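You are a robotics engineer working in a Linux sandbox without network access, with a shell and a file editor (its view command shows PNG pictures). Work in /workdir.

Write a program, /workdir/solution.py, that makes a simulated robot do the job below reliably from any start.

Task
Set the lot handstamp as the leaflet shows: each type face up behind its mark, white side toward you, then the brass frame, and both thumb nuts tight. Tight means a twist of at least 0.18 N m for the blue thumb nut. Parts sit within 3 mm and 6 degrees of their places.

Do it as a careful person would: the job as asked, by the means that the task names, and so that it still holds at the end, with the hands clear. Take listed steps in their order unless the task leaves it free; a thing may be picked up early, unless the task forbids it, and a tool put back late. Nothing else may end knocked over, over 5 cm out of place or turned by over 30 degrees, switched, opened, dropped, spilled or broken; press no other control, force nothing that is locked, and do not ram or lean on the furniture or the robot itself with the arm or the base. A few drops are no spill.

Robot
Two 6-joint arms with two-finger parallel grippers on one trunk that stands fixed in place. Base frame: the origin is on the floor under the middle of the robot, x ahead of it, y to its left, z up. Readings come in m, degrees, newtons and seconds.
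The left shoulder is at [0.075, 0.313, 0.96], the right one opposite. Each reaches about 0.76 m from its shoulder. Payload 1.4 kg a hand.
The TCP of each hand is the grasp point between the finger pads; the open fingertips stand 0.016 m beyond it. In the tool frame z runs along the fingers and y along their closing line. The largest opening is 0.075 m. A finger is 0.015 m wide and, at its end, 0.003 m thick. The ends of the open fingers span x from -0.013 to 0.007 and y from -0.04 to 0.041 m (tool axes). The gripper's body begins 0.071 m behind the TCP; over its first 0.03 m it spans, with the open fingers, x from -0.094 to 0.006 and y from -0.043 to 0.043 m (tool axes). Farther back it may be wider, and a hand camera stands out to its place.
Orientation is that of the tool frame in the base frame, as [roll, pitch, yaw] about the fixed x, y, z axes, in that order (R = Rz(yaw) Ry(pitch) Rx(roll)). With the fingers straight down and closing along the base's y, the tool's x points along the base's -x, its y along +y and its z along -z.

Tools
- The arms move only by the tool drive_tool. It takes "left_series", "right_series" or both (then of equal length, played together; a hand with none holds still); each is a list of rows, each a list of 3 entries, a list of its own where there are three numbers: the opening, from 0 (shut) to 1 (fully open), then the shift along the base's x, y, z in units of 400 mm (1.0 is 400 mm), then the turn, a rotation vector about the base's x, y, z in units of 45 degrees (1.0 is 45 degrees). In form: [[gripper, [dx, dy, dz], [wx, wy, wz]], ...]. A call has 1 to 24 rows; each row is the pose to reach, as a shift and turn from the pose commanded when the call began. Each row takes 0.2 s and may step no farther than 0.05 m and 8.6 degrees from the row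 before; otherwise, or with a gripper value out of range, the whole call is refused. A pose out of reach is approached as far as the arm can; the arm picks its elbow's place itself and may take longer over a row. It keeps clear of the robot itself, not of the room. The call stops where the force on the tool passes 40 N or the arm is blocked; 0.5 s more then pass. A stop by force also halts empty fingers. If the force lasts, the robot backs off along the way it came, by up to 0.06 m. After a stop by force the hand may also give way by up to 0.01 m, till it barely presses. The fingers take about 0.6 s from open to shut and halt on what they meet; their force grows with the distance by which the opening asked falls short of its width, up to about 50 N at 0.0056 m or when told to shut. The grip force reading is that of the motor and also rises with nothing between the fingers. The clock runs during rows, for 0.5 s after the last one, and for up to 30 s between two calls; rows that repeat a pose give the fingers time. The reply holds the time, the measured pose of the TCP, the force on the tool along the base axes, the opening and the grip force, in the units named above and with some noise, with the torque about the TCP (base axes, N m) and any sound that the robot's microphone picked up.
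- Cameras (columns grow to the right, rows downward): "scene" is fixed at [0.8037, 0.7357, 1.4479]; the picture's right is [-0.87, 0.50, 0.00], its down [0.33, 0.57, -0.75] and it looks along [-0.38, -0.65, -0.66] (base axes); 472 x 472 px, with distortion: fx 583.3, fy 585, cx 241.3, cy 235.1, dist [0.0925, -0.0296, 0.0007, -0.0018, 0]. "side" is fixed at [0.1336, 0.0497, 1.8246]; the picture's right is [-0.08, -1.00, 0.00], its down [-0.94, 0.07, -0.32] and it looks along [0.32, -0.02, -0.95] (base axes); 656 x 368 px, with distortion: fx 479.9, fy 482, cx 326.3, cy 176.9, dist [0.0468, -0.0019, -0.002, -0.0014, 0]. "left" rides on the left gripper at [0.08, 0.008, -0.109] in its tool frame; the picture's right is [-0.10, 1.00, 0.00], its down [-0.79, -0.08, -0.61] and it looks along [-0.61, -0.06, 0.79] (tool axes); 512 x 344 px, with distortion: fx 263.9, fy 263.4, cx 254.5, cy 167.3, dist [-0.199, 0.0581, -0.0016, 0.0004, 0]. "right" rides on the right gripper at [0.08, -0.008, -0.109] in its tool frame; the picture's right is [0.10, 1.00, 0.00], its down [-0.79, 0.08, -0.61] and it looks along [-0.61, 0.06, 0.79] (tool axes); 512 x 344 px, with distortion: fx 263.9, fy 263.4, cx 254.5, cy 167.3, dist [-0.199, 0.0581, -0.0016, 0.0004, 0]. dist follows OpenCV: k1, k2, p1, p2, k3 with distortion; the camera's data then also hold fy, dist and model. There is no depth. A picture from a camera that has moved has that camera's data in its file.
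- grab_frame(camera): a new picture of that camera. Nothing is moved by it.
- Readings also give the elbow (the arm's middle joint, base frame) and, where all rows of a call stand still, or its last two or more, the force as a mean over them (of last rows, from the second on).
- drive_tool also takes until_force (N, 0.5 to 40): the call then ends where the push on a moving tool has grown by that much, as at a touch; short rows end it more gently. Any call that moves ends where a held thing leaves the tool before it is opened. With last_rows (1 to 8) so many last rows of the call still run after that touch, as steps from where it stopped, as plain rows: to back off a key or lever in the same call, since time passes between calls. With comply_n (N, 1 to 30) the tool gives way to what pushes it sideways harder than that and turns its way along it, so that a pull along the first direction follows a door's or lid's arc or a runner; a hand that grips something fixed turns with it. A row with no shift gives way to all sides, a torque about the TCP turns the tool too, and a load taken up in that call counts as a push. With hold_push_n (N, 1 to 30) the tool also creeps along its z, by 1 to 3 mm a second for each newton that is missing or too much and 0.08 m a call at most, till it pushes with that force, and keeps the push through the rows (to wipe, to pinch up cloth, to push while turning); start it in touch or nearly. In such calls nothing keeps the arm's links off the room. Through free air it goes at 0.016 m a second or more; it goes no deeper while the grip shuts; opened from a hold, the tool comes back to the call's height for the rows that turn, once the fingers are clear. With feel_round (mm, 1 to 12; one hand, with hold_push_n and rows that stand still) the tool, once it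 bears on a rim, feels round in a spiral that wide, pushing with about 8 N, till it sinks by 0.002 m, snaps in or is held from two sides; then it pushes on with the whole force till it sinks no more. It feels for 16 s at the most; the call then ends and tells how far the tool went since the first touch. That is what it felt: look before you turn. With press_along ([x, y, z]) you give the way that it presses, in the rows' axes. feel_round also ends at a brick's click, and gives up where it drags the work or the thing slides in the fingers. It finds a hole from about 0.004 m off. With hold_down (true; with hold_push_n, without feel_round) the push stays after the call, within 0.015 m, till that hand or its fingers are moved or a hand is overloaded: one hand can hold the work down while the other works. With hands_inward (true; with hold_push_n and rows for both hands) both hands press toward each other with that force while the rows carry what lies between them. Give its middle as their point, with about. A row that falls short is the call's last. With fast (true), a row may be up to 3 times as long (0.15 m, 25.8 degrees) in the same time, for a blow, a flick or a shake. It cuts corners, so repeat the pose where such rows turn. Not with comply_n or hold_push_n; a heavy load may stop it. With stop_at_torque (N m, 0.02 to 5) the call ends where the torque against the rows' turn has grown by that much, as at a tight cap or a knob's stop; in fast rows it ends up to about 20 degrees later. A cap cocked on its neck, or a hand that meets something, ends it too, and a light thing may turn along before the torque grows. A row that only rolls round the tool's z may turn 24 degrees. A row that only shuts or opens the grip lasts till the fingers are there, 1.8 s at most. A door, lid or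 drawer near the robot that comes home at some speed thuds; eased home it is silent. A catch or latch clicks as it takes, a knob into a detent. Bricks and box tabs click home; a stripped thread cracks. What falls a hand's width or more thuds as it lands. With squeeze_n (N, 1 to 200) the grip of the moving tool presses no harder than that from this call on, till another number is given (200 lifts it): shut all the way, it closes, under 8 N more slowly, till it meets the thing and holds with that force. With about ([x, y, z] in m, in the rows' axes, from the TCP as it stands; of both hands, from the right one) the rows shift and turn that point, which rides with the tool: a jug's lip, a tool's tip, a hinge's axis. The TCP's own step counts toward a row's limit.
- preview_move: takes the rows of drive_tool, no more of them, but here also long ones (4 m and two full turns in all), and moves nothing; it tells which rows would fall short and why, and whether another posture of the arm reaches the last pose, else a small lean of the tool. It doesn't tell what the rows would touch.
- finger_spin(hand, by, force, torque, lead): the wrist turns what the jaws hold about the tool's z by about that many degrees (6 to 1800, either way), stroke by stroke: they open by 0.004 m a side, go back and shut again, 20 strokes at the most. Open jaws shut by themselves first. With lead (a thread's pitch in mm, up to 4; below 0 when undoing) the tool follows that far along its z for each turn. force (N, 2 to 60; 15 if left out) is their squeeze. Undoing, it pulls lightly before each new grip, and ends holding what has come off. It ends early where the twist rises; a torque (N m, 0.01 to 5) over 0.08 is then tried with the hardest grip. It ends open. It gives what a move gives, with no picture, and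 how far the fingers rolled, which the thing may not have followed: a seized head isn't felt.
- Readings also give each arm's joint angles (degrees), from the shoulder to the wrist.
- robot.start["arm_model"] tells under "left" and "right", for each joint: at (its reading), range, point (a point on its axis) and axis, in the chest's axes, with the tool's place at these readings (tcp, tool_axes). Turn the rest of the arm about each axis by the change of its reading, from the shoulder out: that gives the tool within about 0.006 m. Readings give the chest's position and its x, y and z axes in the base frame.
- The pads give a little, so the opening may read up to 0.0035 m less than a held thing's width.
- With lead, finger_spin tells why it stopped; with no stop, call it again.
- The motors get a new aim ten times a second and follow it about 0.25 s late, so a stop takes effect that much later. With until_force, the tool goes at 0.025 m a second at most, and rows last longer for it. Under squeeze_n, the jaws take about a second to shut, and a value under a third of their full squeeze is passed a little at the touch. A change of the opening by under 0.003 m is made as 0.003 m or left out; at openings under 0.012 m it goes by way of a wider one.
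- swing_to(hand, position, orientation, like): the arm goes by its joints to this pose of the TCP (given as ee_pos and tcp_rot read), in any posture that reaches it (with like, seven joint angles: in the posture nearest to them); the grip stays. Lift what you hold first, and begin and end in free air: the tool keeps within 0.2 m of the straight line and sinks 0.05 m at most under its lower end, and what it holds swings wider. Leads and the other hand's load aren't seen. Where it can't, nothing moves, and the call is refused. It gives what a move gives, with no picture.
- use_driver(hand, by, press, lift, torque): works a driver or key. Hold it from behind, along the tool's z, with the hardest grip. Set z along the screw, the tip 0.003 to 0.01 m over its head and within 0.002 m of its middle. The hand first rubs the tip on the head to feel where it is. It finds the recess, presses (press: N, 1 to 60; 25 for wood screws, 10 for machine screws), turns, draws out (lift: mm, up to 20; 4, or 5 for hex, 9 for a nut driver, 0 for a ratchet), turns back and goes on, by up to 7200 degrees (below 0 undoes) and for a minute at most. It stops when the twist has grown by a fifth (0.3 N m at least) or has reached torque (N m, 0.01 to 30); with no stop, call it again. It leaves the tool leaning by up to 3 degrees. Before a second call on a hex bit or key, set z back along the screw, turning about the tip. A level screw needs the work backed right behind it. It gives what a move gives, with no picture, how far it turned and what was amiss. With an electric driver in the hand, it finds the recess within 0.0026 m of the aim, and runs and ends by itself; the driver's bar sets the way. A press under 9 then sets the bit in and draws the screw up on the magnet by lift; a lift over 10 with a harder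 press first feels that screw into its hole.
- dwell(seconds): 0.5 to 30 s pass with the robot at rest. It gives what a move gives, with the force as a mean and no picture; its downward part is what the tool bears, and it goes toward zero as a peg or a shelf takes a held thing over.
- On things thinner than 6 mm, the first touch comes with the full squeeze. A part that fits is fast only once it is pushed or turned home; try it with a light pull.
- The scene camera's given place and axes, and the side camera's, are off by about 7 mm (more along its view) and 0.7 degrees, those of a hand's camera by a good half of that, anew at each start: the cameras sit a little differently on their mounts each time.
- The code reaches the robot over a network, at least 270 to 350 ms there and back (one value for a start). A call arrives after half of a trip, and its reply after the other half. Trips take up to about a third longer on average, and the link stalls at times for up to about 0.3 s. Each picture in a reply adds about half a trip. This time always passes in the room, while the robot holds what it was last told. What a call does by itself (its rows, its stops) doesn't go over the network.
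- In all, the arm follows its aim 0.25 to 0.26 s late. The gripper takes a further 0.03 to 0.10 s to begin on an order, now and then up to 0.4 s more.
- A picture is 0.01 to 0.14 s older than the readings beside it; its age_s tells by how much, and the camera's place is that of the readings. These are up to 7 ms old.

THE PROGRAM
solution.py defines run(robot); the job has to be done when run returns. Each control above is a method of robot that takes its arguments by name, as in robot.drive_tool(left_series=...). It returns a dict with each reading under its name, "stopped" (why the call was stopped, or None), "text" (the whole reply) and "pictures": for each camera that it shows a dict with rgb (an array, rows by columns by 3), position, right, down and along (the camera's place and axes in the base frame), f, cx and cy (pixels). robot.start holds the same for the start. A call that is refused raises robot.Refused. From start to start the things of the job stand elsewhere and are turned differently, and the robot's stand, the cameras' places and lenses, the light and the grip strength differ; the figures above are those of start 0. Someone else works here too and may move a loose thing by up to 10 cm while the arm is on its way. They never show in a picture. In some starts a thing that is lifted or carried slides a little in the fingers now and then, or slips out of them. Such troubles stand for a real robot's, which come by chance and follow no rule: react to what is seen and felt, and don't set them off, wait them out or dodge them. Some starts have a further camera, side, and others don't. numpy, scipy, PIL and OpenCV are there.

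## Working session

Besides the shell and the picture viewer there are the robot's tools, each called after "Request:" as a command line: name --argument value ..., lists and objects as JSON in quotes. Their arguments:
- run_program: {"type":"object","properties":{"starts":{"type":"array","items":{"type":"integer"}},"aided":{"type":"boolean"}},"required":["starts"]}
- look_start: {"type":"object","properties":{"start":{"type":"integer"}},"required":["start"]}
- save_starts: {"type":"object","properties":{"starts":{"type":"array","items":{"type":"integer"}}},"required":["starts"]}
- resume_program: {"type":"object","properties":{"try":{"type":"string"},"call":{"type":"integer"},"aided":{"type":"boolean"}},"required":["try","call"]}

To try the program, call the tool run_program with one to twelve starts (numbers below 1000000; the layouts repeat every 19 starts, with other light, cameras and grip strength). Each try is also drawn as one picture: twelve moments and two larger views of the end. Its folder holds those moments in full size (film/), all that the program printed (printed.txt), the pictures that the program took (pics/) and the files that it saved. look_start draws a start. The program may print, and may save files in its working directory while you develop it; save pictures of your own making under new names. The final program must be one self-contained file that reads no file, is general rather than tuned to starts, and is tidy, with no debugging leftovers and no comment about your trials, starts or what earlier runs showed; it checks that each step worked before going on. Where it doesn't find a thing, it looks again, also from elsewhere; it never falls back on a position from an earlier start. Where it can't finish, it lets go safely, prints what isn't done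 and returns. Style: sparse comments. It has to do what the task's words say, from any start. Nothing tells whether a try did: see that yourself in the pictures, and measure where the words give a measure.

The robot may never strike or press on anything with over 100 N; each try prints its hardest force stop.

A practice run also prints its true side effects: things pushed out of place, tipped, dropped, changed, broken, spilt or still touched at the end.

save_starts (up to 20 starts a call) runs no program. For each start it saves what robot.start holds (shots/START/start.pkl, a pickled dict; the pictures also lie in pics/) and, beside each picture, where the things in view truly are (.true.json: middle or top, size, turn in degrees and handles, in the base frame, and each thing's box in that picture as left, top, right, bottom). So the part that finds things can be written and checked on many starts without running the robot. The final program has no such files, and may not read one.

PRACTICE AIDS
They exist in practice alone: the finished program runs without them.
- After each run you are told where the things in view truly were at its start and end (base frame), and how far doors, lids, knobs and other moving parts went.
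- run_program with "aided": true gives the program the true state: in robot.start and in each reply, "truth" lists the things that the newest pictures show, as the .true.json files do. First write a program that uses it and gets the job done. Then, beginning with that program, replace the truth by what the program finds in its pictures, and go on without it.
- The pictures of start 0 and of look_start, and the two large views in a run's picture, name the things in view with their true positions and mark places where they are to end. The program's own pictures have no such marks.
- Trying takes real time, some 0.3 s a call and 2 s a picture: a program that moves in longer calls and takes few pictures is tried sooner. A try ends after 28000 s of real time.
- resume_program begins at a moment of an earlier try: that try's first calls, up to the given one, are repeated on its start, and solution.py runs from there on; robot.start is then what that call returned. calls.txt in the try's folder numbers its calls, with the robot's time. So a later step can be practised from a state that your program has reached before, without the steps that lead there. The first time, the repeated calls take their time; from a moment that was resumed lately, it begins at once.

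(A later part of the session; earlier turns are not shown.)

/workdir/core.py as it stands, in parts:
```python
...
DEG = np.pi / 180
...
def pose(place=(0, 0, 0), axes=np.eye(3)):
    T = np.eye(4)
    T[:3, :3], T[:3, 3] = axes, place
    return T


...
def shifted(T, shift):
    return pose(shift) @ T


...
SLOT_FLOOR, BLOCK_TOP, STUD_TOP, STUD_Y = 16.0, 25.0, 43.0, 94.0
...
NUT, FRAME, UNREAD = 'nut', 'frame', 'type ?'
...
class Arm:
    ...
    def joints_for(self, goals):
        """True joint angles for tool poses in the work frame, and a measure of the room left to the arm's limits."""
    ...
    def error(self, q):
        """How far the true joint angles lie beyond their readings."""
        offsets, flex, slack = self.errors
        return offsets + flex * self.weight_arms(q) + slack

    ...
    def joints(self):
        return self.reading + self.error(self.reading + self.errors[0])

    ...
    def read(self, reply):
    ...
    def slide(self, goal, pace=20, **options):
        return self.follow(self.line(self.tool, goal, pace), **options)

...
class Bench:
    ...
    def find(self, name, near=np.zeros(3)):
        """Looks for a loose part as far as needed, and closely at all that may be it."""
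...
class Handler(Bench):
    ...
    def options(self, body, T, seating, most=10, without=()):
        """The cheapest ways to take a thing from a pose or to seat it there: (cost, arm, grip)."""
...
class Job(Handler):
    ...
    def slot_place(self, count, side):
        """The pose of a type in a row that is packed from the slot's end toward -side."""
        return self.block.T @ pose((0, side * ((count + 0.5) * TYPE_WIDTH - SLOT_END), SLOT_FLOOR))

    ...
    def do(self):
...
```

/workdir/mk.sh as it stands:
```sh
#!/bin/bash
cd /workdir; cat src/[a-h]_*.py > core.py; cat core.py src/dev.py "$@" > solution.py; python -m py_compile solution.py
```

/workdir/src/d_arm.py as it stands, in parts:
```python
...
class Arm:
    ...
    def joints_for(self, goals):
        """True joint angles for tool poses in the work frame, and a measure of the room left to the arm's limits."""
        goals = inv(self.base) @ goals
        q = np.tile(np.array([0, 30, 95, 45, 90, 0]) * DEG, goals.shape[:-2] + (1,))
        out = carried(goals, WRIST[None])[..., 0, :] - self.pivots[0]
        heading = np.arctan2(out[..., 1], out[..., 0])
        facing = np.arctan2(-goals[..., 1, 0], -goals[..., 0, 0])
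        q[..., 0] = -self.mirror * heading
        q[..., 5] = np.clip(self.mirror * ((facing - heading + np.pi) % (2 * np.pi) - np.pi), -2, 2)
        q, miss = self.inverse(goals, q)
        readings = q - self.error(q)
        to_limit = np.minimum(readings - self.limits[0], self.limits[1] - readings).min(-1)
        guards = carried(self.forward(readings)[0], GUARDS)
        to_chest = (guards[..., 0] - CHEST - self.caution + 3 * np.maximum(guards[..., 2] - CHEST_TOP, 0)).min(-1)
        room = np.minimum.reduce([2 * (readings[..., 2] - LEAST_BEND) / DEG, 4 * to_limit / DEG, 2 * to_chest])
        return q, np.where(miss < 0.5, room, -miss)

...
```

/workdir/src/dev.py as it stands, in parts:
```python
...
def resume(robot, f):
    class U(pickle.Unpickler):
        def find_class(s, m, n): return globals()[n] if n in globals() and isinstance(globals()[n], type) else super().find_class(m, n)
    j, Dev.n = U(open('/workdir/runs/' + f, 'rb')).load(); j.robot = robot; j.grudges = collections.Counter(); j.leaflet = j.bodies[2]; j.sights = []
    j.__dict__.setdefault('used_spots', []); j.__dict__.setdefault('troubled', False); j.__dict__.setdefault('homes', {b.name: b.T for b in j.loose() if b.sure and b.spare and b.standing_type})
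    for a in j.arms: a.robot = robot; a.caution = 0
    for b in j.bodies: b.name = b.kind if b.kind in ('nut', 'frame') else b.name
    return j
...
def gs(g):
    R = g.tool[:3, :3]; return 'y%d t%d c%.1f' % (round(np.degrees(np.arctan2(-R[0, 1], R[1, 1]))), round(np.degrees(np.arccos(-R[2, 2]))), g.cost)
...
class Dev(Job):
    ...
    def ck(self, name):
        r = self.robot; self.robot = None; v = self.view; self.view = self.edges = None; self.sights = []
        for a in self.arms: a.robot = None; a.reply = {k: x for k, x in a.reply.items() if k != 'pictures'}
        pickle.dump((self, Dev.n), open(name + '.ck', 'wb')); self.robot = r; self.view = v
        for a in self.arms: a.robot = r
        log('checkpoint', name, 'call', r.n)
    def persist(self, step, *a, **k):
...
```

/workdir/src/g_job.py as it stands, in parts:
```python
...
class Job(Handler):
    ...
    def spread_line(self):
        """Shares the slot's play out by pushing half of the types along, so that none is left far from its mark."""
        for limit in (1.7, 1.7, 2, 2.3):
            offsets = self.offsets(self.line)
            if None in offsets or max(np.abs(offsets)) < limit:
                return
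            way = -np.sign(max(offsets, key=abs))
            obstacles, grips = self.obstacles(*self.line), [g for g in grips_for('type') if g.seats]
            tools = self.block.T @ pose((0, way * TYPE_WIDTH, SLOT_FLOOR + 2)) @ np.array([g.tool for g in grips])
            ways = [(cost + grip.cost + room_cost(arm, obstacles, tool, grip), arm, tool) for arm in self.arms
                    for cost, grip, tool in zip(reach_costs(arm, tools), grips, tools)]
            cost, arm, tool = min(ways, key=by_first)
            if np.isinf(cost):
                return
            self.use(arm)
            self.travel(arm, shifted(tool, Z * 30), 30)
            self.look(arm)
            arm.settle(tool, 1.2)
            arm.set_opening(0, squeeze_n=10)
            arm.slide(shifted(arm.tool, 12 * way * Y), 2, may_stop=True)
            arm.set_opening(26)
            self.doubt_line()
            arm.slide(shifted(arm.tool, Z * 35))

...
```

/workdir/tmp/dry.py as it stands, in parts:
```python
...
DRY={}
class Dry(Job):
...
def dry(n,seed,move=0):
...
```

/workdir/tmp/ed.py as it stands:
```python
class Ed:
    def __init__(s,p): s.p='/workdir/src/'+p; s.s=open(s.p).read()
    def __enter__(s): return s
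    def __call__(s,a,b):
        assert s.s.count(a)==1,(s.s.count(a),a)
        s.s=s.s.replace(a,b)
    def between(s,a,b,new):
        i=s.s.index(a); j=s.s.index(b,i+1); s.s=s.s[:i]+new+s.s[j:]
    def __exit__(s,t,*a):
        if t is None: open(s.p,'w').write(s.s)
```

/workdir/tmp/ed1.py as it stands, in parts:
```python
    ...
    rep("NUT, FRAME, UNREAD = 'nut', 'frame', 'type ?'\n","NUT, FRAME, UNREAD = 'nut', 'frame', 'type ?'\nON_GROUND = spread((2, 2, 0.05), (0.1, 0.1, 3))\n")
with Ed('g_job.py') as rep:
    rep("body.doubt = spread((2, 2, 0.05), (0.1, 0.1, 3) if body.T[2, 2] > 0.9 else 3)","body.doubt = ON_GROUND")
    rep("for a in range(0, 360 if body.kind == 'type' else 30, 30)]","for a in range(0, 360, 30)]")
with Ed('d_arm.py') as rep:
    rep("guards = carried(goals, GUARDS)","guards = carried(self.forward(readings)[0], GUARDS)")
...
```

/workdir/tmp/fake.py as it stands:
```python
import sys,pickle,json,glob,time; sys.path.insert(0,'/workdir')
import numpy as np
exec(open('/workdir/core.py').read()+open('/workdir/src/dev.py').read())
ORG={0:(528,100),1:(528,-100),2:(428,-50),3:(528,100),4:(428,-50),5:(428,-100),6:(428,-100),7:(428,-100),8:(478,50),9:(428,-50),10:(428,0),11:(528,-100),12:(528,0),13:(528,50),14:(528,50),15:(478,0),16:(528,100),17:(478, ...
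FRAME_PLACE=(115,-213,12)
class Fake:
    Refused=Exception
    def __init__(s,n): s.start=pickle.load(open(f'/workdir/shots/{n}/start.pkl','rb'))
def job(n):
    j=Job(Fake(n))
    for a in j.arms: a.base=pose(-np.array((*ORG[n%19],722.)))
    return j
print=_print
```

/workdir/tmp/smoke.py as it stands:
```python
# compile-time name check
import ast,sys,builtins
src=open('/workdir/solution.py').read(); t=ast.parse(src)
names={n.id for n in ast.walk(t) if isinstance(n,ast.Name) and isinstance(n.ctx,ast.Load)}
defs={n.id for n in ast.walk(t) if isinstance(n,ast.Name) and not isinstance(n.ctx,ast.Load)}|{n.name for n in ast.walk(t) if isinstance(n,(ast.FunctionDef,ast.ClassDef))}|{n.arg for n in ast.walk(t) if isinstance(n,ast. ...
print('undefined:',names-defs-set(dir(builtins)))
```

```bash
cd /workdir; cat tmp/q3.py; ls tmp/*.py; head -40 tmp/dry.py
```

```text
exec(open('/workdir/tmp/fake.py').read())
j=resume(Fake(297%19),'062_start297/c116.ck')
b=[b for b in j.bodies if b.name==UNREAD and not b.standing_type][0]; j.whim=0
t=time.time(); print(short(j.plan(b,j.slot_place(0,j.side))),time.time()-t)
ck=sorted(glob.glob('runs/063_start309/*.ck'),key=lambda f:int(f.split('/c')[1][:-3]))[-1]
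j=resume(Fake(309%19),ck[5:]); j.whim=0
j.bodies=[b for b in j.bodies if b.name!=UNREAD or b.standing_type]
for spin in (0,90):
  for y in (-52,30):
    R=turn(Y*-141*DEG)@turn(Z*spin*DEG); b=make_type('?',pose(np.array([50,y,18])-R@(17.6*Z),R)); b.sure=True; j.bodies.append(b)
    t=time.time(); print(spin,y,j.obstacles(b).distance(carried(b.T,b.outline)).min(),len(j.options(b,b.T,False,40)),short(j.plan(b,j.slot_place(6,j.side))),time.time()-t); j.bodies.pop()
tmp/a1.py
tmp/a2.py
tmp/a3.py
tmp/b1.py
tmp/b2.py
tmp/b3.py
tmp/b4.py
tmp/b5.py
tmp/ba0.py
tmp/ba1.py
tmp/ba2.py
tmp/c1.py
tmp/core_059.py
tmp/core_066.py
tmp/core_before_shiny.py
tmp/crop.py
tmp/dry.py
tmp/e1.py
tmp/e2.py
tmp/e3.py
tmp/e4.py
tmp/e5.py
tmp/e6.py
tmp/ed.py
tmp/ed1.py
tmp/el.py
tmp/elb.py
tmp/f1.py
tmp/f2.py
tmp/faceeval.py
tmp/faceset.py
tmp/faceshow.py
tmp/fake.py
tmp/fin.py
tmp/fin2.py
tmp/fin3.py
tmp/flex.py
tmp/g1.py
tmp/glyph.py
tmp/glyph2.py
tmp/h1.py
tmp/h2.py
tmp/hue.py
tmp/k1.py
tmp/k2.py
tmp/k3.py
tmp/l1.py
tmp/l2.py
tmp/lg.py
tmp/lk.py
tmp/mm.py
tmp/mont.py
tmp/msgs.py
tmp/n1.py
tmp/n2.py
tmp/n3.py
tmp/n4.py
tmp/nutz.py
tmp/nutz2.py
tmp/o1.py
tmp/org.py
tmp/p.py
tmp/p1.py
tmp/p10.py
tmp/p2.py
tmp/p3.py
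tmp/p4.py
tmp/p5.py
tmp/p6.py
tmp/p7.py
tmp/p8.py
tmp/p9.py
tmp/pl1.py
tmp/pl2.py
tmp/q1.py
tmp/q2.py
tmp/q3.py
tmp/q4.py
tmp/q5.py
tmp/relook.py
tmp/s1.py
tmp/s2.py
tmp/sc.py
tmp/slid2.py
tmp/slid3.py
tmp/slides.py
tmp/slips.py
tmp/smoke.py
tmp/t1.py
tmp/t2.py
tmp/tr.py
tmp/unused.py
tmp/v1.py
tmp/v2.py
tmp/v2run.py
tmp/v3.py
tmp/v4.py
tmp/w1.py
tmp/z.py
tmp/z2.py
exec(open('/workdir/tmp/fake.py').read())
import copy
CK=[f[5:] for f in sorted(glob.glob("runs/0[34]*/c2[0-9].ck")) if f[5:8]>="036"]
def things(n):
    out={}
    for f in glob.glob(f'shots/{n}/pics/*.true.json'):
        for t in json.load(open(f))['things']: out[(t['name'],tuple(t['centre']))]=t
    return list(out.values())
def k_follow(self,path,opening=None,**k):
    for q in path: 
        room=self.joints_for(self.tools_at(q))[1] if False else 0
    DRY['bend']=min(DRY['bend'],path[:,2].min()/DEG); DRY['rows']+=len(path)
    DRY['lim']=min(DRY['lim'],np.minimum(path-self.error(path)-self.limits[0],self.limits[1]-path+self.error(path)).min()/DEG)
    self.reading=self.aim=path[-1]-self.error(path[-1])
    if opening is not None: self.opening=self.asked=opening
    self.carry(); return True
def k_open(self,o,rows=2,**k):
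    self.asked=o; self.opening=o or (self.way.width if self.held else DRY['width']); return True
Arm.follow=k_follow; Arm.set_opening=k_open; Arm.aim_anew=lambda s:None; Arm.unload=lambda s:setattr(s,'burden',0)
DRY={}
class Dry(Job):
    def look(s,arm):
        s.found={b:(50,.9) for b in s.bodies}
    def take_stock(s,arm,*a):
        s.look(arm)
        for b in s.loose(): b.sure=True
    def pick(s,arm,body,grip):
        DRY['width']=grip.width; DRY['log'].append('%s%s %s'%(body.name.split()[-1],arm.side[0],gs(grip))); super().pick(arm,body,grip)
    def put(s,arm,spot):
        b=arm.held; super().put(arm,spot); b.T=nudged(spot,np.r_[s.rng.normal(0,1.5,2),0,0,0,s.rng.normal(0,1.5*DEG)]); DRY['puts']+=1
    def work(s,arm,poses,pace):
        super().work(arm,poses,pace); T=s.slot_place(len(s.line),s.side); arm.slide(T@inv(arm.grip)); DRY['seatbend']=min(DRY['seatbend'],arm.joints[2]/DEG)
    def offset(s,b): return 0.
    def ease_down(s,arm,goal,ledges):
        T=s.block.T@goal@inv(arm.grip); s.travel(arm,shifted(T,Z*(ledges[0][0]+23))); arm.slide(T)
    def fit_nut(s,stud):
        if stud not in s.nuts: s.start_nut(stud)
        seat=np.array([0,stud,NUT_SEAT]); arm,tilt,first,last=s.strokes_for(seat); s.use(arm); DRY['log'].append('stroke%s%d/%d'%(arm.side[0],tilt,first-last))
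        T=pose(seat)@nut_grip(first,tilt); s.travel(arm,shifted(T,Z*36),NUT_OPENING); arm.slide(T); s.tight.add(stud); arm.slide(shifted(T,Z*35))
    def survey(s):
```

```bash
cd /workdir; sed -n 40,80p tmp/dry.py; cat tmp/fake.py; ls runs/065_start335/*.ck | sort -V | head -3
```

```text
    def survey(s):
        for arm in s.arms:
            rack=np.r_[RACK_PLACES[RACK_PLACES[:,1]*arm.mirror>0].mean(0),FACE]
            s.view_from(rack-30*arm.mirror*Y,150,[arm],spare=40,opening=30); s.view_from(rack,70,[arm])
        s.find(FRAME); s.view_from(BLOCK_TOP*Z,60)
def dry(n,seed,move=0):
    rng=np.random.default_rng(seed); ck=CK[seed%len(CK)]; m=int(ck.split('start')[1].split('/')[0])%19
    old=resume(Fake(m),ck); j=Dry(Fake(n)); j.rng=rng; org=np.array((*ORG[n%19],722.))
    for a,o in zip(j.arms,old.arms):
        a.base=pose(np.array((*ORG[m],722.))-org)@o.base; a.errors=o.errors.copy(); a.mount=o.mount
    for t in things(n):
        c=np.array(t['centre'])*1000-org; nm=t['name']
        if nm.endswith(' type'): b=make_type(NAMES[nm[:-5]],yawed((*c[:2],0),t['yaw']+90))
        elif 'nut' in nm: b=make_nut(yawed((*c[:2],0),rng.uniform(0,30)))
        elif 'frame' in nm and 'brass' in nm: b=make_frame(yawed((*c[:2],12),0))
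        else: continue
        b.T=nudged(b.T,np.r_[rng.normal(0,.5,2),0,0,0,rng.normal(0,1*DEG)]); j.bodies.append(b)
    have=[b.name for b in j.bodies]
    for g,p in zip('L2E9473',RACK_PLACES):
        if 'type '+g not in have: j.bodies.append(make_type(g,pose((*p,0))))
    if FRAME not in have: j.bodies.append(make_frame(yawed(FRAME_PLACE,0)))
    moved=[]
    for _ in range(move):
        b=rng.choice([b for b in j.loose() if b.kind!='type' or b.name[-1] in LINE])
        for _ in range(200):
            d=rng.uniform(-100,100,2); 
            if not 30<norm(d)<100: continue
            T=b.T.copy(); T[:2,3]+=d; ok=False
            for z in (0,TABLE):
                T[2,3]=z; pts=carried(T,b.outline); tops=Boxes(j.board.solid.placed(pose())).tops(pts)
                if abs(tops-z).max()<.1 and j.is_borne(pts) and j.obstacles(b).distance(pts[pts[:,2]>z+2.5]+3*Z).min()>4: ok=True; break
            if ok: b.T=T.copy(); moved.append(short(b)); break
    DRY.update(bend=99,lim=99,seatbend=99,rows=0,puts=0,log=[]); TRACE.clear(); t=time.process_time(); out=[]
    global print; print=lambda *a: out.append(' '.join(map(str,a)))
    try: j.do(); j.leave()
    except Trouble as e: out.append('STOPPED %s'%e)
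    print=_print
    print(n,ORG[n%19],'seed',seed,'side',j.side,'puts',DRY['puts'],'rows',DRY['rows'],'bend %.0f seat %.0f lim %.1f cpu %.0f'%(DRY['bend'],DRY['seatbend'],DRY['lim'],time.process_time()-t),*moved,*collections.Counter(out).items(),flush=True)
    if V: print('   ',' | '.join(DRY['log']))
    return j
V=0
import sys,pickle,json,glob,time; sys.path.insert(0,'/workdir')
import numpy as np
exec(open('/workdir/core.py').read()+open('/workdir/src/dev.py').read())
ORG={0:(528,100),1:(528,-100),2:(428,-50),3:(528,100),4:(428,-50),5:(428,-100),6:(428,-100),7:(428,-100),8:(478,50),9:(428,-50),10:(428,0),11:(528,-100),12:(528,0),13:(528,50),14:(528,50),15:(478,0),16:(528,100),17:(478,50),18:(478,50)}
FRAME_PLACE=(115,-213,12)
class Fake:
    Refused=Exception
    def __init__(s,n): s.start=pickle.load(open(f'/workdir/shots/{n}/start.pkl','rb'))
def job(n):
    j=Job(Fake(n))
    for a in j.arms: a.base=pose(-np.array((*ORG[n%19],722.)))
    return j
print=_print
runs/065_start335/c0.ck
runs/065_start335/c23.ck
runs/065_start335/c62.ck
```

```bash
cd /workdir; cat > tmp/dry2.py <<'E'
exec(open('/workdir/tmp/dry.py').read())
def work(s,arm,*st):
    T=s.slot_place(len(s.line),s.side); arm.slide(T@inv(arm.grip)); DRY['seatbend']=min(DRY['seatbend'],arm.joints[2]/DEG)
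Dry.work=work
_ed=Dry.ease_down
def ed(s,arm,goal,l):
    _ed(s,arm,goal,l); DRY['log'].append('roll%.0f'%(arm.reading[5]/DEG))
Dry.ease_down=ed; Dry.survey=lambda s:None
for d in sorted(glob.glob('runs/065*')+glob.glob('runs/064*'))[int(sys.argv[1])::2]:
    n=int(d[-3:])%19; ck=sorted(glob.glob(d+'/*.ck'),key=lambda f:int(f.split('/c')[1][:-3]))[1]
    for margin in (0,2):
        j=resume(Fake(n),ck[5:]); j.__class__=Dry
        for a in j.arms: a.limits=a.limits+np.outer((1,-1),[0,0,0,0,0,margin*DEG])
        DRY.update(bend=99,lim=99,seatbend=99,rows=0,puts=0,log=[]); out=[]
        print=lambda *a: out.append(' '.join(map(str,a)))
        try: j.do()
        except Trouble as e: out.append('STOPPED %s'%e)
        print=_print
        print(n,margin,'side',j.side,'puts',DRY['puts'],'lim %.1f'%(DRY['lim']+margin),out,re.sub(r' c\d+\.\d','',' | '.join(DRY['log'])) if (re:=__import__('re')) else 0,flush=True)
E
(timeout 550 python tmp/dry2.py 0 > tmp/o0.txt 2>&1 &  timeout 550 python tmp/dry2.py 1 > tmp/o1.txt 2>&1; wait); cat tmp/o0.txt tmp/o1.txt | sed 's/ | /,/g; s/ t/t/g' | cut -c1-420
```

```text
Traceback (most recent call last):
  File "/workdir/tmp/dry2.py", line 1, in <module>
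    exec(open('/workdir/tmp/dry.py').read())
    ~~~~^^^^^^^^^^^^^^^^^^^^^^^^^^^^^^^^^^^^
  File "<string>", line 82, in <module>
IndexError: list index out of range
Traceback (most recent call last):
  File "/workdir/tmp/dry2.py", line 1, in <module>
    exec(open('/workdir/tmp/dry.py').read())
    ~~~~^^^^^^^^^^^^^^^^^^^^^^^^^^^^^^^^^^^^
  File "<string>", line 82, in <module>
IndexError: list index out of range
```

```bash
cd /workdir; sed -i "1s/.*/exec(open('\/workdir\/tmp\/dry.py').read().split('V=0')[0])/" tmp/dry2.py
(timeout 550 python tmp/dry2.py 0 > tmp/o0.txt 2>&1 &  timeout 550 python tmp/dry2.py 1 > tmp/o1.txt 2>&1; wait); cat tmp/o0.txt tmp/o1.txt | sed 's/ | /,/g; s/ t/t/g' | cut -c1-420
```

```text
10 0 side -1 puts 56 lim 10.9 ['Trouble: no waytotakethetype 4', 'Trouble: no waytotakethetype 4', 'Trouble: no waytotakethetype 4', 'Trouble: no waytotakethetype 4', 'Trouble: no waytotakethetype 4', 'Trouble: no waytotakethetype 4', 'Trouble: no waytotakethetype 4', 'Trouble: no waytotakethetype 4', 'STOPPED no waytotakethetype 4'] 3l y-90t0,9l y-90t0,2l y-90t10,7l y-90t10,?l y-90t0,?r y-90t0,?l y90t0,?l y180t0,?r 
10 2 side -1 puts 56 lim 11.4 ['Trouble: no waytotakethetype 4', 'Trouble: no waytotakethetype 4', 'Trouble: no waytotakethetype 4', 'Trouble: no waytotakethetype 4', 'Trouble: no waytotakethetype 4', 'Trouble: no waytotakethetype 4', 'Trouble: no waytotakethetype 4', 'Trouble: no waytotakethetype 4', 'STOPPED no waytotakethetype 4'] 3l y-90t0,9l y-90t0,2l y-90t10,7l y-90t10,?l y-90t0,?l y0t0,?r y180t0,?l y90t0,?r y0
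7 0 side 1 puts 56 lim 12.1 ['Trouble: no waytotakethetype 4', 'Trouble: no waytotakethetype 4', 'Trouble: no waytotakethetype 4', 'Trouble: no waytotakethetype 4', 'Trouble: no waytotakethetype 4', 'Trouble: no waytotakethetype 4', 'Trouble: no waytotakethetype 4', 'Trouble: no waytotakethetype 4', 'STOPPED no waytotakethetype 4'] Lr y90t20,Or y90t0,Tr y90t0,?l y-90t0,?r y90t0,?r y0t0,?r y0t10,?r y180t0,?r y180t10,?
7 2 side 1 puts 56 lim 13.5 ['Trouble: no waytotakethetype 4', 'Trouble: no waytotakethetype 4', 'Trouble: no waytotakethetype 4', 'Trouble: no waytotakethetype 4', 'Trouble: no waytotakethetype 4', 'Trouble: no waytotakethetype 4', 'Trouble: no waytotakethetype 4', 'Trouble: no waytotakethetype 4', 'STOPPED no waytotakethetype 4'] Lr y90t20,Or y90t0,Tr y90t0,?l y-90t0,?r y90t0,?r y0t0,?r y180t0,?r y90t10,?r y-90t0,?
0 0 side 1 puts 4 lim 10.2 [] Ll y90t20,Or y0t0,Ol y90t20,Tr y0t0,Tl y90t10,4l y90t10,7l y90t10,2l y90t10,9l y0t0,9l y90t0,3l y90t0,framer y90t28,framel y90t0,roll106,nutl y60t40,roll79,strokel10/170,nutr y0t30,roll34,stroker40/120
0 2 side 1 puts 4 lim 10.3 [] Ll y90t20,Or y0t0,Ol y90t20,Tr y0t0,Tl y90t10,4l y90t10,7l y90t10,2l y90t10,9l y-90t0,9l y90t0,3l y90t0,framer y90t28,framel y90t0,roll106,nutl y60t40,roll79,strokel10/170,nutr y0t30,roll34,stroker40/120
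5 0 side -1 puts 2 lim 8.7 [] 3l y-90t0,3r y90t10,9l y-90t20,2l y-90t20,7l y-90t25,4l y0t0,4r y-90t10,Tr y-90t0,Or y-90t0,Lr y90t30,framer y90t0,roll-58,nutr y150t0,roll-108,stroker10/170,nutr y90t0,roll-69,stroker10/170
5 2 side -1 puts 2 lim 10.6 [] 3l y-90t0,3r y90t10,9l y-90t20,2l y-90t20,7l y-90t25,4l y0t0,4r y-90t10,Tr y-90t10,Or y-90t0,Lr y90t30,framer y90t0,roll-58,nutr y120t0,roll-78,stroker10/170,nutr y90t0,roll-69,stroker10/170
5 0 side -1 puts 1 lim 3.5 [] 3l y90t0,3r y90t10,9l y-90t20,2l y-90t25,7l y-90t25,4r y90t30,Tr y-90t0,Or y-90t0,Lr y90t30,framer y90t0,roll-58,nutr y120t0,roll-78,stroker10/170,nutr y90t0,roll-69,stroker10/170
5 2 side -1 puts 1 lim 10.6 [] 3l y-90t0,3r y90t10,9l y-90t20,2l y-90t25,7l y-90t25,4r y90t30,Tr y-90t10,Or y-90t0,Lr y90t30,framer y90t0,roll-58,nutr y120t0,roll-78,stroker10/170,nutr y90t0,roll-69,stroker10/170
1 0 side -1 puts 5 lim 8.2 [] 3l y90t0,3r y-90t20,9l y0t0,9r y-90t20,2r y90t40,7l y0t20,7r y-90t10,4l y0t20,4r y-90t10,Tr y-90t10,Or y-90t0,Lr y90t35,framer y90t18,framer y-90t0,roll109,nutr y150t20,roll-109,stroker40/120,nutr y90t0,roll-72,stroker10/170
1 2 side -1 puts 5 lim 8.2 [] 3l y90t0,3r y-90t25,9l y0t0,9r y-90t20,2r y90t40,7l y0t20,7r y-90t10,4l y0t20,4r y-90t10,Tr y-90t10,Or y-90t0,Lr y90t35,framer y90t18,framer y-90t0,roll109,nutr y0t30,roll32,stroker40/120,nutr y90t0,roll-72,stroker10/170
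8 0 side -1 puts 1 lim 9.1 [] 3l y-90t0,9l y-90t20,2l y-90t10,7l y-90t10,4l y-90t20,Tr y90t30,Or y90t30,Ll y-90t25,framer y-90t10,framel y-90t10,roll-56,nutr y60t40,roll-8,strokel10/170,nutr y120t0,roll-81,stroker10/170
8 2 side -1 puts 1 lim 14.2 [] 3l y-90t0,9l y-90t20,2l y-90t10,7l y-90t10,4l y-90t20,Tr y90t30,Or y90t30,Ll y-90t25,framer y-90t12,framel y-90t10,roll-56,nutr y60t40,roll-8,strokel10/170,nutr y120t0,roll-81,stroker10/170
12 0 side -1 puts 7 lim 4.6 [] 3l y0t20,3l y90t30,9l y-90t0,9r y90t45,2l y90t0,2r y90t45,7l y0t20,7r y-90t25,4l y0t20,4r y-90t25,Tr y-90t20,Or y-90t25,Ll y-90t0,Lr y-90t20,framer y-90t18,framer y-90t20,roll113,nutr y60t40,roll-19,strokel40/140,nutr y-90t10,roll105,stroker20/150
12 2 side -1 puts 7 lim 5.0 [] 3l y0t20,3l y90t30,9l y-90t0,9r y90t45,2l y-90t0,2r y90t45,7l y0t20,7r y90t45,4l y0t20,4r y90t45,Tr y-90t20,Or y-90t20,Ll y-90t0,Lr y-90t20,framer y90t22,framel y90t20,roll112,nutr y60t40,roll-19,strokel40/140,nutr y-90t10,roll105,stroker20/150
15 0 side -1 puts 1 lim 13.4 [] 3l y-90t0,9l y-90t10,2l y-90t10,7l y-90t20,4l y-90t20,Tr y90t30,Or y90t30,Ll y-90t25,framer y-90t10,framel y-90t10,roll-51,nutr y60t30,roll-15,strokel10/170,nutr y90t0,roll-59,stroker10/170
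15 2 side -1 puts 1 lim 13.4 [] 3l y-90t0,9l y-90t10,2l y-90t10,7l y-90t20,4l y-90t20,Tr y90t30,Or y90t30,Ll y-90t25,framer y-90t10,framel y-90t10,roll-51,nutr y60t30,roll-15,strokel10/170,nutr y90t0,roll-59,stroker10/170
```

```bash
cd /workdir; cat > tmp/q6.py <<'E'
exec(open('/workdir/tmp/fake.py').read())
for n,d in ((12,'065_start335'),(13,'065_start336'),(1,'065_start324'),(0,'065_start323')):
    t=open('runs/%s/trace.txt'%d).read().split('done check_line')[-1].split('checkpoint ')[1].split()[0]
    j=resume(Fake(n),d+'/'+t+'.ck'); j.whim=0; b=j.find(FRAME); goal=j.block.T@pose(Z*BLOCK_TOP); print('layout',n)
    for c,a,g in j.options(b,goal,True,40):
        q,room=a.joints_for(np.array([goal@g.tool,shifted(goal@g.tool,Z*45)])); r=(q-a.error(q))/DEG
        print('  %.1f'%c,a.side,gs(g),r[0],'bend up %.0f'%r[1,2],room)
E
python tmp/q6.py; grep -h -A40 "pick.*frame" runs/059_start241/trace.txt runs/065_start336/trace.txt | grep "tremble\|pick.*frame" | cut -c1-100
```

```text
layout 12
  5.2 left y90 t30 c1.9 [ 19.8  69.3  56.2  47.   62.2 110.6] bend up 55 [29.6 29.7]
  6.5 right y-90 t20 c0.8 [ 22.3  66.5  56.4  49.2  69.8 113.3] bend up 54 [18.8 18.9]
  6.6 right y-90 t30 c1.9 [ 19.6  65.3  64.   39.7  60.2 112.1] bend up 63 [23.6 23.7]
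  8.4 left y90 t20 c0.8 [ 22.4  71.7  46.5  57.5  71.8 111.7] bend up 43 [23.  15.9]
  10.6 right y90 t30 c1.9 [ 27.3  68.4  47.2  49.4  61.9 -59.4] bend up 42 [24.4 14.8]
  11.5 right y-90 t10 c0.2 [ 25.2  70.5  44.7  60.6  79.2 115.3] bend up 40 [11. 10.]
layout 13
  3.7 left y90 t20 c0.8 [ 16.9  64.   62.2  49.5  69.8 110.9] bend up 60 [28.2 28.4]
  4.2 left y-90 t30 c1.9 [ 22.3  64.1  56.2  48.8  61.3 -61.5] bend up 52 [42.4 34.4]
  4.5 left y90 t30 c1.9 [ 14.   64.   67.3  42.4  59.9 109.2] bend up 66 [35.2 35.4]
  5.2 left y90 t10 c0.2 [ 20.   66.   54.3  57.9  79.4 113.3] bend up 51 [18.9 19.1]
layout 1
  0.6 right y-90 t0 c0.0 [ 18.9  61.3  60.8  56.9  90.  108.8] bend up 57 [36.8 36.9]
  1.0 right y-90 t10 c0.2 [ 15.4  59.2  67.5  49.8  80.4 105.5] bend up 65 [49.9 50. ]
  2.1 right y90 t20 c0.8 [ 21.4  60.4  61.6  49.6  71.4 -67.4] bend up 58 [53.2 45.4]
  2.3 right y-90 t20 c0.8 [ 12.   58.9  72.   44.   70.5 102.7] bend up 70 [61.3 61.4]
  3.3 right y90 t10 c0.2 [ 24.9  65.3  51.8  57.9  80.9 -64.9] bend up 47 [33.5 23.9]
  3.7 right y90 t30 c1.9 [ 17.9  57.5  68.7  42.9  61.6 -69.6] bend up 65 [67.4 61. ]
  4.1 right y-90 t30 c1.9 [  8.9  60.2  74.7  39.3  60.5 100.2] bend up 74 [71.2 71.3]
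  4.2 right y-90 t10 c0.2 [ 22.4  65.7  51.   66.2  99.3 112.6] bend up 46 [21.5 21.7]
layout 0
  0.3 left y90 t0 c0.0 [ 19.2  60.5  62.3  55.7  89.8 106.4] bend up 59 [46.4 46.6]
  1.0 left y90 t10 c0.2 [ 15.7  58.4  69.   48.3  80.2 103.1] bend up 66 [59.5 59.7]
  2.1 left y-90 t20 c0.8 [ 21.8  59.6  63.   48.1  71.3 -69.7] bend up 59 [55.9 48.2]
  2.3 left y90 t20 c0.8 [ 12.3  58.1  73.5  42.3  70.4 100.3] bend up 72 [70.8 71. ]
  2.6 left y-90 t10 c0.2 [ 25.2  64.5  53.2  56.5  80.7 -67.2] bend up 49 [36.3 27. ]
  2.8 left y90 t10 c0.2 [ 22.8  64.9  52.5  65.1  99.  110.2] bend up 48 [31.2 25.6]
  3.7 left y-90 t30 c1.9 [ 18.2  56.8  70.1  41.2  61.5 -71.9] bend up 67 [70.2 63.8]
  4.1 left y90 t30 c1.9 [ 9.2 59.3 76.3 37.5 60.4 97.9] bend up 75 [80.6 80.4]
  pick right frame[115.1 -213.2 11.9 | -0.1 0.0 -0.0] y-90 t21 c6.2
  pick left frame[-123.9 -80.2 -12.0 | 0.0 0.0 10.4] y-90 t30 c1.9
     tremble  [2.1 -1.8 53.1 | -0.2 -0.4 -0.0] F[-2.5, 0.3, -4.5] M[0.03, 0.02, -0.04] o39.6 f53
     tremble push [-1.4 0.7 41.3 | 0.5 0.4 0.1] F[1.9, -0.6, -4.8] M[0.0, 0.0, 0.04] o39.6 f53
     tremble  [-0.2 -0.8 41.6 | 0.1 0.1 0.1] F[-1.4, 0.7, -4.2] M[0.04, -0.01, 0.03] o39.6 f52
     tremble push [-1.1 1.4 30.5 | 0.5 0.3 0.1] F[2.4, -2.0, -4.1] M[0.02, 0.03, 0.01] o39.6 f53
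     tremble  [0.3 -0.8 27.5 | 0.0 -0.1 -0.0] F[-0.8, -0.4, -5.1] M[0.05, -0.03, -0.01] o39.6 f53
  pick right frame[114.8 -212.9 11.9 | 0.0 0.0 0.1] y-90 t20 c6.7
  pick left frame[-126.4 -123.7 -12.0 | 0.1 0.0 11.2] y-90 t30 c1.9
     tremble  [2.2 -2.7 52.3 | -0.2 -0.5 0.0] F[2.8, -1.0, -4.1] M[0.02, 0.01, 0.0] o39.6 f53
     tremble push [-2.3 -0.6 43.0 | 0.5 0.6 0.1] F[-1.6, 1.4, -4.2] M[-0.04, 0.0, 0.03] o39.6 f53
     tremble push [-1.1 2.0 31.7 | 0.6 0.3 0.1] F[-2.8, 0.0, -5.1] M[0.04, 0.0, 0.04] o39.6 f53
     tremble  [0.4 -0.6 26.5 | 0.0 -0.1 0.1] F[-0.8, 0.2, -4.0] M[0.06, 0.04, -0.03] o39.6 f53
```

```bash
cd /workdir; PYTHONPATH=tmp python - <<'E'
from ed import Ed
with Ed('g_job.py') as rep:
    rep("""        for limit in (1.7, 1.7, 2, 2.3):
            offsets = self.offsets(self.line)
            if None in offsets or max(np.abs(offsets)) < limit:
                return
            way = -np.sign(max(offsets, key=abs))
""","""        for limit, push in ((1.1, 12), (1.1, 13), (1.1, 15), (1.4, 17), (1.8, 18)):
            offsets = self.offsets(self.line)
            if None in offsets or abs(worst := max(offsets[0], offsets[-1], key=abs)) < limit:
                return
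            way = -np.sign(worst)
""")
    rep("12 * way * Y), 2, may_stop", "push * way * Y), 2, may_stop")
with Ed('d_arm.py') as rep:
    rep("4 * to_limit / DEG, 2 * to_chest])", "4 * to_limit / DEG - 8, 2 * to_chest])")
E
./mk.sh; python tmp/unused.py; python tmp/smoke.py; grep -n "joints_for" src/[e-g]_*.py | cut -c1-170
```

```text
unused: ['_', '__len__', '__post_init__']
long: [] trailing: [] 2403
undefined: set()
src/e_plan.py:104:        room = arm.joints_for(np.array([tools[downward], shifted(tools[downward], Z * 45)]))[1].min(0)
src/f_bench.py:45:        if arm.joints_for(goal)[1] < 2 or at_ends[1] < 0:
src/f_bench.py:49:            q, room = arm.joints_for(np.array([*vias, goal]))
src/g_job.py:524:            return arm.joints_for(shifted(tools, Z * lift))[0]
```

```bash
cd /workdir; sed -n 1,108p src/f_bench.py
```

```text
# ------------------------------------------------------------------- bench

class Bench:
    """The arms and all that is known of the things before them."""

    def __init__(self, robot):
        self.robot = robot
        self.rng = np.random.default_rng(0)
        self.arms = [Arm(robot, side) for side in ('left', 'right')]
        self.board, self.block, self.leaflet = self.bodies = [make_board(), make_block(), make_leaflet()]
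        self.active = self.view = None
        self.found, self.last_seen, self.homes, self.sights = {}, {}, {}, []
        self.whim, self.grudges = 0, collections.Counter()

    def loose(self):
        return [b for b in self.bodies if b.kind != 'fixed' and b.holder is None and not b.seated]

    def place_of(self, body):
        return body.T

    def obstacles(self, *without):
        return Boxes([b for body in self.bodies if body.holder is None and body not in without
                      for b in body.solid.placed(self.place_of(body))])

    def stamp(self):
        return Boxes([b for body in self.bodies if body.seated or body is self.block for b in body.solid.placed(body.T)])

    def whims(self, count, size=0):
        """Random costs, so that what has failed is next tried in another way."""
        return (size + self.whim) * self.rng.random(count)

    def forget(self, body):
        self.bodies.remove(body)
        self.last_seen[body.name] = body.middle

    # Moving

    def travel(self, arm, goal, opening=None):
        """Goes to a tool pose by a low and short way that keeps clear of everything."""
        obstacles, ends = self.obstacles(), np.array([arm.tool, goal])
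        load = carried(arm.grip, arm.held.outline) if arm.held else None
        at_ends = clearance(arm, obstacles, ends, opening or arm.opening, load)
        if arm.joints_for(goal)[1] < 2 or at_ends[1] < 0:
            raise Trouble('a pose is out of the %s hand\'s reach' % arm.side)

        def tried(vias):
            q, room = arm.joints_for(np.array([*vias, goal]))
            path = arm.paced(np.vstack([arm.joints, q[:-1][room[:-1] > 3], q[-1]]))
            tools = arm.tools_at(path)
            needed = (at_ends - 1.5 + 0.2 * norm(tools[:, None, :3, 3] - ends[:, :3, 3], axis=-1)).min(1).clip(max=14)
            return (clearance(arm, obstacles, tools, opening or arm.opening, load) - needed).min(), path, vias

        def ways():
            for level, front in itertools.product((0, 92, 120, 150), (np.inf, 5, -35, -80, -130)):
                rises = np.maximum(level - ends[:, 2, 3], 0)
                # Beside the leaflet the way bends outward.
                outer = [shifted(T, (-0.25 * rise, -15 * (T[0, 3] > 60 > front), rise)) for T, rise in zip(ends, rises)]
                inner = [shifted(T, X * min(front - T[0, 3], 0)) for T in outer]
                yield outer[0], *inner, outer[1]
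            for _ in range(80):
                yield [shifted(T, self.rng.normal(0, 18, 3)) for T in best[2]]

        best = -np.inf,
        for vias in ways():
            best = max(best, tried(vias), key=by_first)
            if best[0] >= 0:
                break
        if best[0] < -6:
            raise Trouble('no free way for the %s hand' % arm.side)
        arm.follow(best[1], opening)

    def park(self, arm):
        goal = arm.base @ pose((230, 480 * arm.mirror, 950), DOWN)
        if norm(gap(goal, arm.tool)[:3]) > 40:
            self.travel(arm, goal)

    def use(self, arm):
        if self.active is not arm:
            self.park(self.arms[1 - self.arms.index(arm)])
            # A stop of the other arm also changes what this one is commanded.
            arm.aim_anew()
            self.active = arm

    def view_from(self, target, distance, arms=None, facing=None, whim=0, spare=15, opening=FULL_OPENING):
        """Brings a hand to where a point lies some way beyond its fingertips, in its camera's sight."""
        most_tilt = 40 if facing is None else 25
        ways = np.array(list(itertools.product(range(-120, 121, 20), range(-20, most_tilt + 1, 15), (1, 1.35))))
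        tools = np.array([grip_pose(target, yaw, tilt) @ pose(-Z * distance * far) for yaw, tilt, far in ways])
        yaws, tilts, fars = ways.T
        taste = (yaws / 60) ** 2 if facing is None else 12 * np.sin((yaws - facing) * DEG) ** 2
        taste = taste + ((tilts - 12) / 20) ** 2 + 6 * (fars - 1) + self.whims(len(ways), whim)
        arms, obstacles = arms or self.arms, self.obstacles()
        eyes = np.array([(tools @ arm.mount)[:, :3, 3] for arm in arms])
        costs = np.array([reach_costs(arm, tools) + taste + 1.5 * (arm is not self.active) for arm in arms])
        if target[2] < BLOCK_TOP:
            costs += [10 * np.isfinite(self.stamp().cast(target, unit(places - target))[0]) for places in eyes]
        for k, i in zip(*np.unravel_index(np.argsort(costs, None)[:np.isfinite(costs).sum()], costs.shape)):
            eye = eyes[k, i]
            if (clearance(arms[k], obstacles, tools[i:i + 1], opening)[0] > spare
                    and obstacles.cast(eye, unit(target - eye)[None])[0][0] > norm(target - eye) - 45):
                self.use(arms[k])
                self.travel(arms[k], tools[i], opening)
                return arms[k]
        raise Trouble('no place to look from')

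    # Seeing
```

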